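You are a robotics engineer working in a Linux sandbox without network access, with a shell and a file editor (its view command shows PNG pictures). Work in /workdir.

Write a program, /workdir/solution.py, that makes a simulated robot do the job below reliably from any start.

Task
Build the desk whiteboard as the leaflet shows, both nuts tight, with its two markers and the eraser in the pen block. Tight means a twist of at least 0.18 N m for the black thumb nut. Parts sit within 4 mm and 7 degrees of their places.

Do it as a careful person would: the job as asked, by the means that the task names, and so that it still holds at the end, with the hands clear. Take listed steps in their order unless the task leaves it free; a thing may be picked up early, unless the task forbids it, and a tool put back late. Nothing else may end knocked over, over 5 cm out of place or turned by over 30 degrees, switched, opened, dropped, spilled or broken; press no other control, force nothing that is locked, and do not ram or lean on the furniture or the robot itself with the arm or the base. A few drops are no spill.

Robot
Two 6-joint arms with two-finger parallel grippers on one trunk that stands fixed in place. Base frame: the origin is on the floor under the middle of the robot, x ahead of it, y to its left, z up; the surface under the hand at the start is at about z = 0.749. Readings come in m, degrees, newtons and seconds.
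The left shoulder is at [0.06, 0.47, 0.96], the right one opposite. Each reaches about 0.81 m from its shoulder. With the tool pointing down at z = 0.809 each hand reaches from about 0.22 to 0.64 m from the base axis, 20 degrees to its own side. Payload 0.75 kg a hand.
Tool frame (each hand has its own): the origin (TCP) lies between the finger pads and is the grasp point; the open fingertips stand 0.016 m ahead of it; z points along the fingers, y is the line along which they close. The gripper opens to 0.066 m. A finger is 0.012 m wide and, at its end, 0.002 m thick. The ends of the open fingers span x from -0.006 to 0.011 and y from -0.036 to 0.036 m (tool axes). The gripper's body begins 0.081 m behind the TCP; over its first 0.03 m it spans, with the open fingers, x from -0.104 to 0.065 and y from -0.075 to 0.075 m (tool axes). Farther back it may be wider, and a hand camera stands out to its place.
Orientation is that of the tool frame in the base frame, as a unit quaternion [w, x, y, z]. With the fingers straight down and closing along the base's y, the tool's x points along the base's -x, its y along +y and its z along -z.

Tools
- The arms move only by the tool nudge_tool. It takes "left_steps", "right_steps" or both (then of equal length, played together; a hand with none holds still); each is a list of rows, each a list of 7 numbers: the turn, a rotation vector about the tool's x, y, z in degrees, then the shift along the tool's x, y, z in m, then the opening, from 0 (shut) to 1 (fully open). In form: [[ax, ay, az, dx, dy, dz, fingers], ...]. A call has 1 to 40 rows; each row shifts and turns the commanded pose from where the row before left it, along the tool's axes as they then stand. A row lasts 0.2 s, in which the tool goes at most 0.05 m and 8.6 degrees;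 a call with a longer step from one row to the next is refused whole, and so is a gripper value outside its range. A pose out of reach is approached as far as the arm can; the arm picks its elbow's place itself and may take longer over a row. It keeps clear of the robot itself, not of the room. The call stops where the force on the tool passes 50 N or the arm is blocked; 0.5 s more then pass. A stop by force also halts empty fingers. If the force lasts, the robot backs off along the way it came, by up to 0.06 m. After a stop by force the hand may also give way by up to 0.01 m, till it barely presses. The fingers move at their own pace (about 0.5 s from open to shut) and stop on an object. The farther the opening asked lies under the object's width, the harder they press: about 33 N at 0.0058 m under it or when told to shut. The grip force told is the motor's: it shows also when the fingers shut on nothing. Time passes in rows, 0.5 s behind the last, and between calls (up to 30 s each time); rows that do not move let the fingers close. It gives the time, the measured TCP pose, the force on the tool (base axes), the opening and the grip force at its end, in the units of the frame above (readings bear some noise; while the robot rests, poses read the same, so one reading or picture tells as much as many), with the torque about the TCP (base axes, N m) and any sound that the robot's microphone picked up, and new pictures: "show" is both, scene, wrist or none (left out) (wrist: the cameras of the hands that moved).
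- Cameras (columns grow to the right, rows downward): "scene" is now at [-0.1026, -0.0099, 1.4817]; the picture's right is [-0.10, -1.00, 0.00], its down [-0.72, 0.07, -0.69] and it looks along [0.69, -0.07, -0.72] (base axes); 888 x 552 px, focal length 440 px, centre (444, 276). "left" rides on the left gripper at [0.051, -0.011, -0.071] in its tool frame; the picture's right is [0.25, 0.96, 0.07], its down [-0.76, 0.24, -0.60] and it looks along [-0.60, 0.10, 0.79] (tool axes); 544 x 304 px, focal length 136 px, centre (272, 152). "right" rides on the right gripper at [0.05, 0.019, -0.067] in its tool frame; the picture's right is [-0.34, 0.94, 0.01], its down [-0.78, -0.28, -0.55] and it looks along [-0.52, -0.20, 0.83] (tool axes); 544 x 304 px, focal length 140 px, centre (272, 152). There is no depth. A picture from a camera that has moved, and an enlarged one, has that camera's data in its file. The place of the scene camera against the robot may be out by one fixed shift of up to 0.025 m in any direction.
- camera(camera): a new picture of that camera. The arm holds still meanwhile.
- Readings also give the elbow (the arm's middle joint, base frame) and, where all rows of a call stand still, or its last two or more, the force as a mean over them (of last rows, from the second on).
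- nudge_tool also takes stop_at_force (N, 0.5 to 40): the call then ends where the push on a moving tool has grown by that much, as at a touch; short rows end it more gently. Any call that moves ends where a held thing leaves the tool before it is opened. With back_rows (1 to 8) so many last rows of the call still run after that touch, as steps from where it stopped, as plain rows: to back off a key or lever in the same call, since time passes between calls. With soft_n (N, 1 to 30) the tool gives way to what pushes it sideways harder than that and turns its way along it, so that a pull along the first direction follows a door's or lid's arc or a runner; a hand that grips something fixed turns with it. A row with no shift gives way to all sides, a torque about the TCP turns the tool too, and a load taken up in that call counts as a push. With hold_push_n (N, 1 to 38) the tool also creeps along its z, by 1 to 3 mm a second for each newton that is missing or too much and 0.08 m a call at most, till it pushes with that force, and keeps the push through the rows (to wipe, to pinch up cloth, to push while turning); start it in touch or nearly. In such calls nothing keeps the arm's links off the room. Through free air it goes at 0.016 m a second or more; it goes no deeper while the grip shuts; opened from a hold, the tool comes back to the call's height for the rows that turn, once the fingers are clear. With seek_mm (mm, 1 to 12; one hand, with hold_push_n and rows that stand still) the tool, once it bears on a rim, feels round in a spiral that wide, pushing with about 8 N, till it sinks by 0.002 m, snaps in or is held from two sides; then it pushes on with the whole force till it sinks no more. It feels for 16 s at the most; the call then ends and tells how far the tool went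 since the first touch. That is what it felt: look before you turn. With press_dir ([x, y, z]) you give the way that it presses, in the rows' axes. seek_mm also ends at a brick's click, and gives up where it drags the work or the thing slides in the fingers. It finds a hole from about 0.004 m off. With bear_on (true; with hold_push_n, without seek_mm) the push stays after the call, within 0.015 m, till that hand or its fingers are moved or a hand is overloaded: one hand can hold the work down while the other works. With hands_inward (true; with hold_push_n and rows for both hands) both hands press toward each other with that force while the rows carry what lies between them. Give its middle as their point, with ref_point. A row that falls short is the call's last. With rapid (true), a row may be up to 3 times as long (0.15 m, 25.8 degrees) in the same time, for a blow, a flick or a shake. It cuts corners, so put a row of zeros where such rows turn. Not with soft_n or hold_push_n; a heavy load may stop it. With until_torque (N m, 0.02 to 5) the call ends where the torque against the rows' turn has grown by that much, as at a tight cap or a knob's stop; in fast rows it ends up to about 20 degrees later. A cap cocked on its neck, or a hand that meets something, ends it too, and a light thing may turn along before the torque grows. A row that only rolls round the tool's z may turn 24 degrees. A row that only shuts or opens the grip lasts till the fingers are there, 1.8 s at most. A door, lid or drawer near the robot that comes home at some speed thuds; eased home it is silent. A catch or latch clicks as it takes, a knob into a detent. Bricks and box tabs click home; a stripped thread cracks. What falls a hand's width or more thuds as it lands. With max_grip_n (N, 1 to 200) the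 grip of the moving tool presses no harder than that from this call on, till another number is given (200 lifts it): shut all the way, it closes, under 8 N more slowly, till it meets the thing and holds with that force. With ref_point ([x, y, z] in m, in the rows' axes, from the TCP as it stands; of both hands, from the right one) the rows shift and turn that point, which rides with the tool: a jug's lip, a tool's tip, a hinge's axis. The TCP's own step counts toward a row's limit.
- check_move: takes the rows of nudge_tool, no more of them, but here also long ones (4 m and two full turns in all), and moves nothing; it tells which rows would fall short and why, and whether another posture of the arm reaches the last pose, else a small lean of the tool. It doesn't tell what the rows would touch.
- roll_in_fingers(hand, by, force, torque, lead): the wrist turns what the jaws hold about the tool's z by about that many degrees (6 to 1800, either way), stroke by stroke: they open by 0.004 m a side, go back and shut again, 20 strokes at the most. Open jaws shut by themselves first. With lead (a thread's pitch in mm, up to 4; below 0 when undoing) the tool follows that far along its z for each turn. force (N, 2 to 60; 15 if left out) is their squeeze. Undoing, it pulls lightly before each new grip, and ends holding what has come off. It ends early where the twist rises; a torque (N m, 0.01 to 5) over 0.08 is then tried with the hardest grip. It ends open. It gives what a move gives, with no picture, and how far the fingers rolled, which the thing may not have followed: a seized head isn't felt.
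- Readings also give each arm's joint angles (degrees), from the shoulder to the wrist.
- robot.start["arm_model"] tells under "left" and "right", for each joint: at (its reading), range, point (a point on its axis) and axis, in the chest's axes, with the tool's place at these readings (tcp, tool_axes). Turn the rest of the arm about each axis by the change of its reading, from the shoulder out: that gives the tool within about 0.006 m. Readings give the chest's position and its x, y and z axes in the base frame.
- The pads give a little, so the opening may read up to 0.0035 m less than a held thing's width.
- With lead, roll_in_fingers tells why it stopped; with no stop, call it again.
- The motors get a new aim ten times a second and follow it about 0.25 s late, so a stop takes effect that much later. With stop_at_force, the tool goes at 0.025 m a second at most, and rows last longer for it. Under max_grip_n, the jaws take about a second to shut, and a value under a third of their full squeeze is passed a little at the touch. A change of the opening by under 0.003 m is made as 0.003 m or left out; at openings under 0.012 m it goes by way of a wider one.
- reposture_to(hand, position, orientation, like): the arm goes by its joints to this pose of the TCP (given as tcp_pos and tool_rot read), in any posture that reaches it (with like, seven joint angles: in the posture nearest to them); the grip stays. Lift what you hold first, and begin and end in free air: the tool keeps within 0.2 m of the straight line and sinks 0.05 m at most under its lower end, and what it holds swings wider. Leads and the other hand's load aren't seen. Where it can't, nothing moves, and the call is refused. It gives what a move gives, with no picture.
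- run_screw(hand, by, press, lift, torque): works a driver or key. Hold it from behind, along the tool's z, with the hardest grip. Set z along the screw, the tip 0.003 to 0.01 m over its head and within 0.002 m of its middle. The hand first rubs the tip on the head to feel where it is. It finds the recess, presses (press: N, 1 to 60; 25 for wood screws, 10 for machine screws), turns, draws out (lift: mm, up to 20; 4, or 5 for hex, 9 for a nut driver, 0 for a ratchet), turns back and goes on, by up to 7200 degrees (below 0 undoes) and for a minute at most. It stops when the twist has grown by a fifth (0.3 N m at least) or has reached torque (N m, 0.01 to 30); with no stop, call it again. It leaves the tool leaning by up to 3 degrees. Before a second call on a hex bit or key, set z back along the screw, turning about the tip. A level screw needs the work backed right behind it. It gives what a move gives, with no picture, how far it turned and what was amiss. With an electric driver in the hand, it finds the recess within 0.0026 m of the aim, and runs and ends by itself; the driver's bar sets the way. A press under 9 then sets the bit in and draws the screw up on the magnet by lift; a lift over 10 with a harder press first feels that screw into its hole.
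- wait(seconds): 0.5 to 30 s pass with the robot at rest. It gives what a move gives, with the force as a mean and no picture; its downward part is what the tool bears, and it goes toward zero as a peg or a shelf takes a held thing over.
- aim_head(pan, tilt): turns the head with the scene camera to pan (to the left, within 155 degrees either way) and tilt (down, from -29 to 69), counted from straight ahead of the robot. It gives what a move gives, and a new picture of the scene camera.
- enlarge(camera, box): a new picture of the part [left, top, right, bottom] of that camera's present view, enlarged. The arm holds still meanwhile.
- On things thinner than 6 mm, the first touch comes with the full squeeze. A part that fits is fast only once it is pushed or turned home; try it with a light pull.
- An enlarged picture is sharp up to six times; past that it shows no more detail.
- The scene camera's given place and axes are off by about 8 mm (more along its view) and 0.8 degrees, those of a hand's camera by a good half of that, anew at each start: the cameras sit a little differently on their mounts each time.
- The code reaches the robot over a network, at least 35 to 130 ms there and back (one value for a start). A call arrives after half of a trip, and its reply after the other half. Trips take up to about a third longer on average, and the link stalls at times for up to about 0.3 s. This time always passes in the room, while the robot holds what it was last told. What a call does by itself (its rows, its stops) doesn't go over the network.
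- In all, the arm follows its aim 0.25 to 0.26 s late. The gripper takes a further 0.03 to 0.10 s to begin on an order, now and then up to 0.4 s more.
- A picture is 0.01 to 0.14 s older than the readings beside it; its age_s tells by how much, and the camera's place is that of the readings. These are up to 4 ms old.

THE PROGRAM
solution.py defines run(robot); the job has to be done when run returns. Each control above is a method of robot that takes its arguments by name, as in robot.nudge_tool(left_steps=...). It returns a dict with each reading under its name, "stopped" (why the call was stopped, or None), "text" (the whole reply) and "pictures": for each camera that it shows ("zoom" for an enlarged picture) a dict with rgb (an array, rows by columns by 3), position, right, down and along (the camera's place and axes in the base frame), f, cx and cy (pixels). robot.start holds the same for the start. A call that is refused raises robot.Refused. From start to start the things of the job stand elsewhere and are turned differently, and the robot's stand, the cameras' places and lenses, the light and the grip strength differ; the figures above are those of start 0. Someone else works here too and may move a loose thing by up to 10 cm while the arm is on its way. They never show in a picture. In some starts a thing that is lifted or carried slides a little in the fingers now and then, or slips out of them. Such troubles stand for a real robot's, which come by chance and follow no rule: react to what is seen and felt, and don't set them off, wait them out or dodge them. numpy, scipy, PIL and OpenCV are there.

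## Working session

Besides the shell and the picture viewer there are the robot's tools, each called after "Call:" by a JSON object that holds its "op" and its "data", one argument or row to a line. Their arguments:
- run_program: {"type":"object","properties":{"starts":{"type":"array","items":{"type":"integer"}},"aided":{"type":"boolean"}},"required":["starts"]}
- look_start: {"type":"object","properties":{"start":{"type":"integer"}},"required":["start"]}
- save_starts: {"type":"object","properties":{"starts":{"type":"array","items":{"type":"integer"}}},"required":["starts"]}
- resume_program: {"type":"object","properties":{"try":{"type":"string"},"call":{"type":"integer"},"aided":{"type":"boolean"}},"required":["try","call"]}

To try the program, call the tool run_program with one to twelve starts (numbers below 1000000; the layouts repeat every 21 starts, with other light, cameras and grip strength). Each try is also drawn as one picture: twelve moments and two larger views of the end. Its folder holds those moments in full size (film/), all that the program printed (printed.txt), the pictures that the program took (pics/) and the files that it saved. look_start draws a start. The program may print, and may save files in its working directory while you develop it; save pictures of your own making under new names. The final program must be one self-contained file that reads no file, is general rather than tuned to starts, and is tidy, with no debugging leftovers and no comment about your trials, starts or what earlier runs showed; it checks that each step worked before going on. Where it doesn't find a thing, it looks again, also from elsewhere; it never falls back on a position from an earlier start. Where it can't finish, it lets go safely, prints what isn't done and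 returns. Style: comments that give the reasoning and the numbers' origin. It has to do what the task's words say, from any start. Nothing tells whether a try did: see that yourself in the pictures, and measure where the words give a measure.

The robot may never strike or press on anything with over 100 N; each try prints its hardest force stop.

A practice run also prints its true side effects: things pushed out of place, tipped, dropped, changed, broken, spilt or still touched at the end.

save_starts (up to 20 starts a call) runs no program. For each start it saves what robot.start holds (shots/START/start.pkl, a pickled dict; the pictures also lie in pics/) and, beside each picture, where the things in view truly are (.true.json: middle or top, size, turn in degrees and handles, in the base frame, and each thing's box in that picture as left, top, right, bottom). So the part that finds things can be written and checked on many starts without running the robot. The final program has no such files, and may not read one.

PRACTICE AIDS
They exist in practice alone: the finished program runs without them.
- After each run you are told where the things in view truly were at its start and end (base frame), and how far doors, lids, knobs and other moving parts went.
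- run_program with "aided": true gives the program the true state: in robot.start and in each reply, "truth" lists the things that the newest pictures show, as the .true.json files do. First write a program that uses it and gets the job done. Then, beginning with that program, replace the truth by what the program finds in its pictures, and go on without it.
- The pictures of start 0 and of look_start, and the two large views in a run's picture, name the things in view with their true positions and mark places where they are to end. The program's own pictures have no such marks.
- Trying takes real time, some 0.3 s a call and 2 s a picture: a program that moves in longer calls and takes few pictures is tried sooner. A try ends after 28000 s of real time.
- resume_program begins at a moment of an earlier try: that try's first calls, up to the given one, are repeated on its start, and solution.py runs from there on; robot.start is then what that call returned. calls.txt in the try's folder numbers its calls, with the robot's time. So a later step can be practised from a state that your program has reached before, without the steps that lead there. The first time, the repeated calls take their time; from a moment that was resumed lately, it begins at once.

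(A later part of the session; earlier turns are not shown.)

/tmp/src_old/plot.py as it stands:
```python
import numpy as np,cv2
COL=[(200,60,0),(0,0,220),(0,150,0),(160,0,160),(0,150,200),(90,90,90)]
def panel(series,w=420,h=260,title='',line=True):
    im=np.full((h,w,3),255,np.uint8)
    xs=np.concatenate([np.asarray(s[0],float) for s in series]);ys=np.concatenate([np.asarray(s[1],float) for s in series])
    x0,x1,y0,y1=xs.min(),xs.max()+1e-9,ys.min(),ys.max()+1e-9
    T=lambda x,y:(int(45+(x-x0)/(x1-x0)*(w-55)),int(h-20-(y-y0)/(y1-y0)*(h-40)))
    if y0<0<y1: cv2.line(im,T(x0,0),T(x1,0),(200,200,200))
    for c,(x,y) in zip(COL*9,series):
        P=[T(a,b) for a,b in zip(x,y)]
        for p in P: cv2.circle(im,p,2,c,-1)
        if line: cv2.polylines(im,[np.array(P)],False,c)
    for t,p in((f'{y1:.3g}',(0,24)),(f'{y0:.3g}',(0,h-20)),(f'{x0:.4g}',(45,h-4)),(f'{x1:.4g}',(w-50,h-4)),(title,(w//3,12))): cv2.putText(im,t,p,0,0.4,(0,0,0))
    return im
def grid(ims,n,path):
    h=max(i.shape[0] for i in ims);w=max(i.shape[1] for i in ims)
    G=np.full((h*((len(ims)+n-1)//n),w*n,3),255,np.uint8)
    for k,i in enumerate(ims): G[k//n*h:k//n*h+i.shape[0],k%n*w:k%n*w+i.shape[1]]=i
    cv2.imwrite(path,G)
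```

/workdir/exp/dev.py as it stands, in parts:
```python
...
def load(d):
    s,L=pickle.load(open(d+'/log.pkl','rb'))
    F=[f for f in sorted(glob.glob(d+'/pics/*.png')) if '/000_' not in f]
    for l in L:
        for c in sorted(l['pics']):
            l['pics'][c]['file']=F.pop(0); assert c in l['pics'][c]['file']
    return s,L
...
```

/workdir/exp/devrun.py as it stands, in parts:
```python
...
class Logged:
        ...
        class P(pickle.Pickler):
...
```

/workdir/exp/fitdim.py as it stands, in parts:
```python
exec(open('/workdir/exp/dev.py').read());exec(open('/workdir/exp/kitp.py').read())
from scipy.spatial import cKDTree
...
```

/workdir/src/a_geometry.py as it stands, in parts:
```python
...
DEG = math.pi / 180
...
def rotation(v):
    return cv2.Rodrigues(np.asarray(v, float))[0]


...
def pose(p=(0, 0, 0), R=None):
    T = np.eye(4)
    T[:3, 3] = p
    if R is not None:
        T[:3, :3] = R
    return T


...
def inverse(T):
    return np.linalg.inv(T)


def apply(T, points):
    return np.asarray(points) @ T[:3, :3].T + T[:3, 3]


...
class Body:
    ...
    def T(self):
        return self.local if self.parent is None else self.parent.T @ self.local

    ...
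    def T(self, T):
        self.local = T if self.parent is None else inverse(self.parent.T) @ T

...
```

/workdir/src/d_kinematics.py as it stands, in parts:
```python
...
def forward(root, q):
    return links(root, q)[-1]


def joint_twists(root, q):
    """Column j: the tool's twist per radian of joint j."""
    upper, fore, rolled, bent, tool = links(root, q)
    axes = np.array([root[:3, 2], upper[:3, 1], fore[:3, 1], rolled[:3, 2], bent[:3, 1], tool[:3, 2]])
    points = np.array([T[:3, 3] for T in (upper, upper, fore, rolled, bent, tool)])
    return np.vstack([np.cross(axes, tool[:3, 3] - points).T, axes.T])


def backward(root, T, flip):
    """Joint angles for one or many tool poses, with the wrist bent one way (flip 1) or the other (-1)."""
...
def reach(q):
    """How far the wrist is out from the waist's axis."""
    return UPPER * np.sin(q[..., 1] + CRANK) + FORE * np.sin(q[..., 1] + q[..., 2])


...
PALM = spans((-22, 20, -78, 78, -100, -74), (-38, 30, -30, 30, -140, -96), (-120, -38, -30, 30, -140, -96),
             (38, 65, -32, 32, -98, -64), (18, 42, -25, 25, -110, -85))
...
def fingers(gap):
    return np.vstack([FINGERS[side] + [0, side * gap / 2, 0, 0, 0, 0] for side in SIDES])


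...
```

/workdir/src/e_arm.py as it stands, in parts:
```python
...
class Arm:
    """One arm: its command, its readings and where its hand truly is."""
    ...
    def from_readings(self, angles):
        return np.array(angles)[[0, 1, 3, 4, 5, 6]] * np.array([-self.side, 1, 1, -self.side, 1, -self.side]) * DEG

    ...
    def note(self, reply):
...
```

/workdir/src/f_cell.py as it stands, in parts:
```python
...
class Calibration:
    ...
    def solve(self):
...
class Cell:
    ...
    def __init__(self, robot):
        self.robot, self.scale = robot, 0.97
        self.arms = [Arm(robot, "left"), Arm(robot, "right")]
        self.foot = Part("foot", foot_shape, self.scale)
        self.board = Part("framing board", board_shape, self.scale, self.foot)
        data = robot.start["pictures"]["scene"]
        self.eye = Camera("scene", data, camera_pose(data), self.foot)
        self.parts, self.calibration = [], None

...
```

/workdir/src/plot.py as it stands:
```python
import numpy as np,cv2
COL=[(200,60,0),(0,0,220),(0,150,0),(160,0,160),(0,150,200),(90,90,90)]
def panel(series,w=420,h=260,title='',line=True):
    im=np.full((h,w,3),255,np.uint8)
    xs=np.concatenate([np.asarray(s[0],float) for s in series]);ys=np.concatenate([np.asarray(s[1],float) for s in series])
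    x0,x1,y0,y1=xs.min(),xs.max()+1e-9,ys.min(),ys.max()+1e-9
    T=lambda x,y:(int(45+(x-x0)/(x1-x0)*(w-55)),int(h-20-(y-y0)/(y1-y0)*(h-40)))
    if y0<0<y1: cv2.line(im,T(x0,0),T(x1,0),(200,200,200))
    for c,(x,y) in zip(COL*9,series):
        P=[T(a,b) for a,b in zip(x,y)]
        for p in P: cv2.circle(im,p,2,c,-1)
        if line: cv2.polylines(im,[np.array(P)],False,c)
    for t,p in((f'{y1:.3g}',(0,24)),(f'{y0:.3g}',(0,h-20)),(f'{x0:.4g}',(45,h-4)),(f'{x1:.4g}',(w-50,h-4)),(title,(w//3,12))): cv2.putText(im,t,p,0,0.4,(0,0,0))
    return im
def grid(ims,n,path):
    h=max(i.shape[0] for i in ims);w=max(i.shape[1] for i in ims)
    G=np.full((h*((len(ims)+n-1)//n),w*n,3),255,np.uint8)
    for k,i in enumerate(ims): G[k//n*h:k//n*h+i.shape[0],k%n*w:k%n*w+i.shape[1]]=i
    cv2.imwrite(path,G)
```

```bash
cd /workdir && cut -c1-250 runs/014_start5/out.txt
```

```text
[6 t8 w8 c1]   fit scene sup 0.80 2021 
[6 t8 w8 c2] foot vs truth [-7.41  0.25  7.49  0.    0.   -0.  ] 0.9791659129608428
[9 t13 w13 c2]   fit sight sup 0.70 962 [-4.48  0.11  5.95  0.8  -1.51 -2.92]
[12 t17 w16 c3]   fit sight sup 0.73 657 [ 1.92 -0.32  1.    0.12  0.54  0.29]
[15 t23 w20 c3]   fit sight sup 0.72 903 [-0.71 -1.16 -0.35  0.1  -0.39 -0.08]
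[18 t26 w23 c4]   fit sight sup 0.69 666 [-2.13  0.28 -2.05  0.07  0.17  0.14]
[21 t30 w26 c4]   fit sight sup 0.69 881 [ 0.49 -1.32  0.02  0.18 -0.07 -0.01]
[24 t34 w30 c5]   fit sight sup 0.68 633 [-0.53 -0.6   0.13  0.06  0.22  0.43]
[29 t40 w34 c5]   fit sight sup 0.70 943 [-0.09  0.46 -0.56  0.08  0.06  0.09]
[32 t43 w37 c6]   fit sight sup 0.70 690 [-1.    0.66 -0.54 -0.07 -0.41 -0.26]
[35 t48 w41 c6]   fit sight sup 0.69 740 [ 0.22 -0.72  0.55  0.3  -0.25  0.17]
[38 t51 w44 c7]   fit sight sup 0.74 361 [ 0.33  0.69  0.09 -0.11  0.1   0.02]
[39 t57 w47 c7] foot vs truth [-0.72  0.82  0.3   0.    0.    0.18] 0.9890565359767611 zero [-0.43  0.06 -0.09  1.3   0.18  2.02] sd [1.02 1.16 0.85 0.15 0.15 0.15]
[42 t61 w50 c7]   fit sight sup 0.76 601 [ 0.56  5.47  2.15 -2.35 -2.75  5.17]
[45 t64 w53 c8]   fit sight sup 0.77 754 [ 1.31  0.11 -0.84 -0.07 -0.15 -0.01]
[48 t69 w57 c8]   fit sight sup 0.67 441 [-5.37 -2.21  0.45 -0.93 -0.98 -0.32]
[51 t75 w61 c9]   fit sight sup 0.71 484 [-0.09  1.05  0.27 -0.19  0.18  0.1 ]
[54 t78 w64 c9]   fit sight sup 0.71 712 [ 0.41 -0.28 -0.05  0.16  0.29 -0.26]
[57 t81 w67 c10]   fit sight sup 0.70 643 [ 0.49  0.46  0.24 -0.02 -0.06 -0.03]
[62 t89 w72 c10]   fit sight sup 0.72 430 [ 0.01 -1.75 -0.44  0.16  0.12 -0.11]
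[65 t92 w75 c11]   fit sight sup 0.70 466 [ 1.26  1.17  0.72 -0.1   0.42  0.03]
[68 t96 w78 c11]   fit sight sup 0.77 643 [ 0.2  -0.05  0.36 -0.06 -0.07 -0.03]
[71 t98 w81 c12]   fit sight sup 0.74 468 [ 1.11  0.55  0.29  0.12 -0.11  0.  ]
[72 t103 w83 c12] foot vs truth [1.89 0.83 0.99 0.   0.   0.47] 0.9899944221710971 zero [ 1.52 -0.24  0.28 -3.85 -1.48 -2.64] sd [1.03 0.93 0.75 0.15 0.16 0.14]
[72 t103 w83 c12] show 40.66194575078202
[75 t111 w89 c12] show 40.66194575078202
[80 t121 w95 c12] show 40.66194575078202
[83 t125 w98 c12] show 40.66194575078202
[86 t126 w100 c13]   plan post direct [3.63  inf] take 1.0 build [0.92  inf] best 3.6 left [ -2.     0.   112.36] z [ 0.5   0.   -0.87] y [0. 1. 0.]
[87 t132 w103 c13]     pre err [-2.48  0.81 -6.45  0.18  0.69  0.12] dq [-0.13 -0.14  1.79 -0.42 -0.69 -0.22] F [-15.6   8.6  -0.5] tau [ 2.03  1.4   3.31 -0.04  3.34  0.03] gap 33.0
[89 t132 w104 c13]   fit survey take sup 0.73 609 post 0.78 96 trim[ 0.02 -0.25  0.65  0.16 -0.19 -0.1 ]
[89 t132 w104 c13]   moved [ 0.87  0.21 -0.16  0.08 -0.18  0.38]
[90 t134 w105 c13]     near err [-0.93  0.51 -8.21  0.11  1.21 -0.27] dq [-0.03  2.36 -0.4  -0.17  0.31  0.71] F [ 26.9 -13.1  -1.5] tau [-2.9  -1.64 -5.49  0.06 -5.63  0.  ] gap 33.0
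[91 t136 w106 c13]     at err [-1.14 -1.86 -2.92 -0.08  0.22  0.32] dq [-0.2   2.55 -0.56 -0.44  0.47  0.2 ] F [ 25.6 -12.   -2.5] tau [-2.71 -1.31 -5.41 -0.08 -5.39  0.04] gap 33.0
[92 t138 w107 c13]     arrive [-0.1   1.18 -0.48  0.15  0.09 -0.16] bias [ 0.05  1.04  0.17 -0.34  0.07  0.29]
[93 t139 w109 c13]     shut w17.8 err [-0.09  1.59 -0.56  0.17 -0.11 -0.11] dq [-0.07  2.09  0.28 -0.44 -0.11  0.27] F [ 25.  -12.5   0.2] tau [-3.11 -2.64 -6.04 -0.03 -5.18  0.03] gap 17.1
[93 t139 w109 c13]   in hand [ 1.58  0.18 -0.56 -0.1  -0.18 -0.11]
[94 t141 w111 c13]     lifted err [-0.6   0.82 -2.23 -0.03 -0.03  0.26] dq [-0.02  2.1   1.3  -0.63 -0.55 -0.36] F [ 1.  -0.7 -6.4] tau [-0.36  3.14  1.21 -0.73 -0.73  0.02] gap 17.1
[96 t141 w113 c13]   fit survey held sup 0.78 518 post 0.92 134 trim[-0.14 -1.    1.21  0.24 -0.33 -0.13]
[96 t141 w113 c13]   in hand [ 0.85  0.1  -1.21  0.14  0.04  0.2 ]
[96 t141 w113 c13] [0.97]
[97 t147 w117 c13]     hover err [-2.85  2.17 -6.17  0.51  0.63  0.06] dq [ 0.15  0.14  1.04  0.11 -0.11 -0.34] F [-6.9  5.  -0.5] tau [ 0.02  0.42  1.84 -0.11  1.36  0.02] gap 17.1
[101 t147 w119 c14]   fit survey hover sup 0.76 1377 post 0.91 270 trim[-0.18 -0.13 -1.27  0.09  0.12 -0.1 ]
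[101 t147 w120 c14]   in hand [ 1.34  0.17 -0.51 -0.04 -0.02 -0.17] vs seat [-5.09  3.52 42.62  0.78  0.81  0.34]
[102 t149 w121 c14]     near err [-1.93 -0.36 -2.54  0.35  0.43  0.01] dq [-0.17  0.4   0.22 -0.36  0.44  0.13] F [ 2.6 -2.5  4.2] tau [-0.25 -2.52 -2.12  0.13 -0.69 -0.04] gap 17.1
[103 t151 w122 c14]     arrive [ 0.3   1.69 -1.18  0.05 -0.07  0.11] bias [-0.    0.37  0.99  0.   -0.1  -0.21]
[104 t152 w124 c14]     arrive [ 1.27  0.45  0.31 -0.12 -0.01 -0.17] bias [ 0.08  0.4   0.93 -0.11 -0.16 -0.02]
[105 t154 w125 c14]     arrive [-0.07 -0.29 -0.77 -0.08  0.02  0.1 ] bias [ 0.07  0.42  0.93 -0.11 -0.18 -0.08]
[109 t154 w128 c14]   fit survey entry sup 0.75 1418 post 0.92 265 trim[ 0.16 -0.02 -1.1   0.06  0.12 -0.13]
[109 t154 w128 c14]   in hand [ 1.28  0.17 -0.11 -0.06  0.03  0.12] vs seat [ 0.42 -0.37 27.75 -0.09 -0.04 -0.23]
[110 t157 w130 c14]     h20 err [ 0.34 -1.2   3.8  -0.02 -0.26 -0.31] dq [-0.04  0.13  0.24 -0.32  0.19  0.47] F [ 2.4 -3.9  8.7] tau [-0.96 -4.95 -3.54  0.13 -0.74 -0.  ] gap 17.1
[110 t157 w130 c14]       part [ 0.84 -1.24 23.54 -0.02 -0.26 -0.31]
[111 t158 w133 c14]     h10 err [ 2.74 -2.35 13.44 -0.1  -1.21 -0.75] dq [-0.08 -0.39 -0.36  0.04  0.4   0.93] F [-1.5 -0.4 14. ] tau [-0.65 -8.   -4.34  0.47 -0.21  0.08] gap 17.1
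[111 t158 w133 c14]       part [ 5.12 -2.56 23.48 -0.1  -1.21 -0.75]
[112 t160 w136 c14]     h0 err [ 3.09 -0.99  4.25 -0.34 -0.62  0.19] dq [ 0.1   0.35 -0.15 -0.08  0.02 -0.1 ] F [ 7.5 -6.4  7.2] tau [-0.39 -5.14 -4.99  0.52 -2.11 -0.12] gap 17.1
[112 t160 w136 c14]       part [ 4.3  -1.66  4.27 -0.34 -0.62  0.19]
[113 t161 w138 c14]     h-4 err [ 2.94 -1.22  7.53 -0.4  -0.72  0.19] dq [ 0.06  0.07 -0.23 -0.13  0.26 -0.01] F [-0.1 -0.4  7.7] tau [-0.09 -4.78 -2.85  0.49 -0.47 -0.05] gap 17.1
[113 t161 w138 c14]       part [ 4.34 -2.01  3.55 -0.4  -0.72  0.19]
[114 t162 w140 c14]     h-8 err [ 2.55 -1.7   9.34 -0.43 -0.94  0.13] dq [-0.03 -0.18 -0.04  0.08  0.17 -0.16] F [ 3.  -3.8 10.3] tau [-0.61 -6.43 -4.62  0.54 -1.16 -0.06] gap 17.1
[114 t162 w140 c14]       part [ 4.4  -2.53  1.37 -0.43 -0.94  0.13]
[115 t164 w142 c14]     h-12 err [ 2.63 -1.7  12.34 -0.49 -1.04  0.14] dq [-0.04 -0.44 -0.1   0.03  0.38 -0.07] F [-5.3  3.3 12.1] tau [ 0.08 -6.65 -2.52  0.5   0.74 -0.07] gap 17.1
[115 t164 w142 c14]       part [ 4.66 -2.65  0.38 -0.49 -1.04  0.14]
[116 t165 w144 c14]     h-18 err [ 2.86 -1.85 17.94 -0.51 -1.23  0.03] dq [-0.05 -0.9  -0.29 -0.03  0.81  0.24] F [-2.2 -1.7 17.5] tau [ -1.33 -10.15  -5.6    0.47  -0.44  -0.07] gap 17.1
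[116 t165 w144 c14]       part [ 5.26 -2.84 -0.01 -0.51 -1.23  0.03]
[120 t165 w147 c14]   fit survey pressed sup 0.69 1343 post 0.91 159 trim[-0.12  0.09 -0.08  0.08 -0.01 -0.07]
[120 t165 w147 c14]   in hand [ 0.81  0.34  0.06 -1.22 -2.86  0.24] vs seat [ 0.25 -0.31  0.8   0.84  1.45 -0.03]
[121 t168 w152 c14]     relax err [ 1.23 -0.88  0.63  0.32  0.07 -0.13] dq [ 0.19  2.06 -0.35 -0.43  0.67  0.61] F [ 4.2 -4.5 -2.3] tau [-0.78  0.99 -0.66 -0.23 -0.92 -0.04] gap 17.1
[122 t169 w153 c14]     open err [ 1.62 -1.01  0.93  0.18 -0.06  0.03] dq [ 0.19  2.05 -0.35 -0.32  0.56  0.33] F [12.4 -9.4 -2.3] tau [-0.23  0.45 -2.86  0.16 -2.26 -0.06] gap 27.2
[125 t171 w157 c14]   fit survey after sup 0.73 643 post 0.81 124 trim[-0.07  0.31 -0.15  0.06 -0.03 -0.18]
[125 t171 w157 c14] vs seat [ 1.61 -0.25 -0.51  0.08 -0.91  0.03]
```

```bash
cd /workdir && export OMP_NUM_THREADS=1 && cat > exp/hand.py <<'EOF'
exec(open('/workdir/exp/dev.py').read())
ims=[]
def ortho(tag,ax,x0,x1,z0,z1,k,plane=0,step=10):
    d=pickle.load(open('runs/014_start5/raw_%s.pkl'%tag,'rb'));im=cv2.imread('runs/014_start5/raw_%s.png'%tag)
    Z,X=np.meshgrid(np.arange(z0,z1,1/k),np.arange(x1,x0,-1/k));P=np.zeros(Z.shape+(3,));P[...,2]=Z;P[...,ax]=X;P[...,1-ax]=plane
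    q=apply(inverse(d['C']),P);uv=d['centre']+d['f']*q[...,:2]/q[...,2:]
    im=cv2.remap(im,uv.astype('f4'),None,cv2.INTER_CUBIC);im=np.clip(255*(im/255.)**.5*1.3,0,255).astype(np.uint8)
    E=d['C'][:3,3]
    for h in np.vstack([fingers(d['gap']),PALM]):
        C=h[:3]+h[3:]*np.array(list(itertools.product((-1,1),repeat=3)));C=E+(C-E)*((plane-E[1-ax])/(C-E)[:,1-ax])[:,None]
        cv2.polylines(im,[cv2.convexHull(np.c_[(C[:,2]-z0)*k,(x1-C[:,ax])*k].astype(np.int32))],True,(0,255,255),1)
    for x in range(x0//step*step,x1,step): cv2.putText(im,str(x),(0,int((x1-x)*k)+3),0,.33,(0,0,255))
    for z in range(z0//step*step,z1,step): cv2.putText(im,str(z),(int((z-z0)*k)-8,10),0,.33,(0,0,255))
    print(tag,d['gap'],E);return im
ims=[ortho('h0',1,-90,90,-230,30,2.6,step=20),ortho('h1',0,-125,80,-230,30,2.6,step=20),ortho('f2',1,-38,38,-88,24,6),ortho('f3',1,-38,38,-88,24,6),ortho('f1',0,-38,38,-88,24,6,plane=35)]
grid(ims,2,'v/p.png')
EOF
rm -f v/p.png; python3 exp/hand.py; cat > exp/tq.py <<'EOF'
exec(open('/workdir/exp/dev.py').read())
def replay(d):
    s,L=pickle.load(open(d+'/log.pkl','rb'))
    for p in s['pictures'].values(): p['rgb']=np.zeros((3,3,3))
    class R: start=s
    A={h:Arm(R,h) for h in ('left','right')};out=[]
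    for l in L:
        for h,a in A.items():
            k=l['args'];path=[a.aim]
            if h+'_steps' in k:
                for r in k[h+'_steps']: a.aim=backward(a.nominal,forward(a.nominal,a.aim)@pose(np.array(r[3:6])*1e3,rotation(np.array(r[:3])*DEG)),np.sign(a.aim[4]));path.append(a.aim)
            elif k.get('hand')==h and 'like' in k: a.aim=a.from_readings(k['like']);path.append(a.aim)
            else: continue
            a.note(l['r']);out.append(dict(h=h,n=l['n'],name=l['name'],path=np.array(path),aim=a.aim,read=a.read,F=a.force,M=a.torque,root=a.nominal,gap=a.gap))
    return out
if __name__=='__main__':
  for run in ('014_start5','010_start5'):
    D=[d for d in replay('runs/'+run) if d['h']=='left' and abs(d['read']-d['aim']).max()<4*DEG]
    for j in range(6):
        X=[];y=[]
        for d in D:
            J=joint_twists(d['root'],d['read']);z=forward(d['root'],d['read'])[:3,2]
            X.append([J[:3,j]@d['F']/1e3,J[3:,j]@np.cross(z*.2,d['F']),J[3:,j]@d['M'],1,reach(d['read'])/500]);y.append((d['read']-d['aim'])[j]/DEG)
        X=np.array(X);y=np.array(y);c=np.linalg.solve(X.T@X+1e-3*np.eye(5),X.T@y);print(run,j,c,'sd %.2f -> %.2f'%(y.std(),(y-X@c).std()),X.std(0))
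EOF
python3 exp/tq.py
```

```text
h0 66.10000000000001 [-564.44    2.62   -6.03]
h1 66.10000000000001 [  5.51 566.31  -7.65]
f2 19.900000000000002 [566.25   1.86  -7.46]
f3 0.0 [566.36   1.38  -7.71]
f1 66.10000000000001 [  5.51 566.31  -7.65]
014_start5 0 [ 0.07 -0.07 -0.09  0.24 -0.2 ] sd 0.16 -> 0.15 [1.29 1.12 0.13 0.   0.23]
014_start5 1 [ 0.23 -0.37  0.05 -0.09  0.89] sd 0.91 -> 0.28 [3.21 2.4  0.28 0.   0.23]
014_start5 2 [ 0.15 -0.05  0.28 -0.26  0.58] sd 0.68 -> 0.55 [3.55 2.4  0.28 0.   0.23]
014_start5 3 [-0.   -0.   -0.14  0.83 -0.92] sd 0.55 -> 0.51 [0.36 0.36 0.11 0.   0.23]
014_start5 4 [-0.   -0.    0.5   0.32 -0.19] sd 0.36 -> 0.33 [2.54 2.55 0.3  0.   0.23]
014_start5 5 [ 0.    0.    3.88 -0.24  0.39] sd 0.51 -> 0.46 [0.   0.   0.06 0.   0.23]
010_start5 0 [-0.42  0.59  0.66  1.62 -1.56] sd 0.44 -> 0.27 [1.09 0.95 0.12 0.   0.21]
010_start5 1 [ 0.34 -0.32  0.21 -0.29  0.62] sd 0.75 -> 0.20 [1.36 2.28 0.2  0.   0.21]
010_start5 2 [ 0.44 -0.49  0.62  0.48 -0.74] sd 0.43 -> 0.26 [3.46 2.28 0.2  0.   0.21]
010_start5 3 [ 0.14  0.14  1.74 -1.68  1.52] sd 0.53 -> 0.42 [0.31 0.31 0.11 0.   0.21]
010_start5 4 [ 0.01  0.01  0.48 -0.05  0.3 ] sd 0.24 -> 0.21 [2.48 2.48 0.23 0.   0.21]
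010_start5 5 [ 0.    0.    1.9   0.56 -0.46] sd 0.47 -> 0.44 [0.   0.   0.07 0.   0.21]
```

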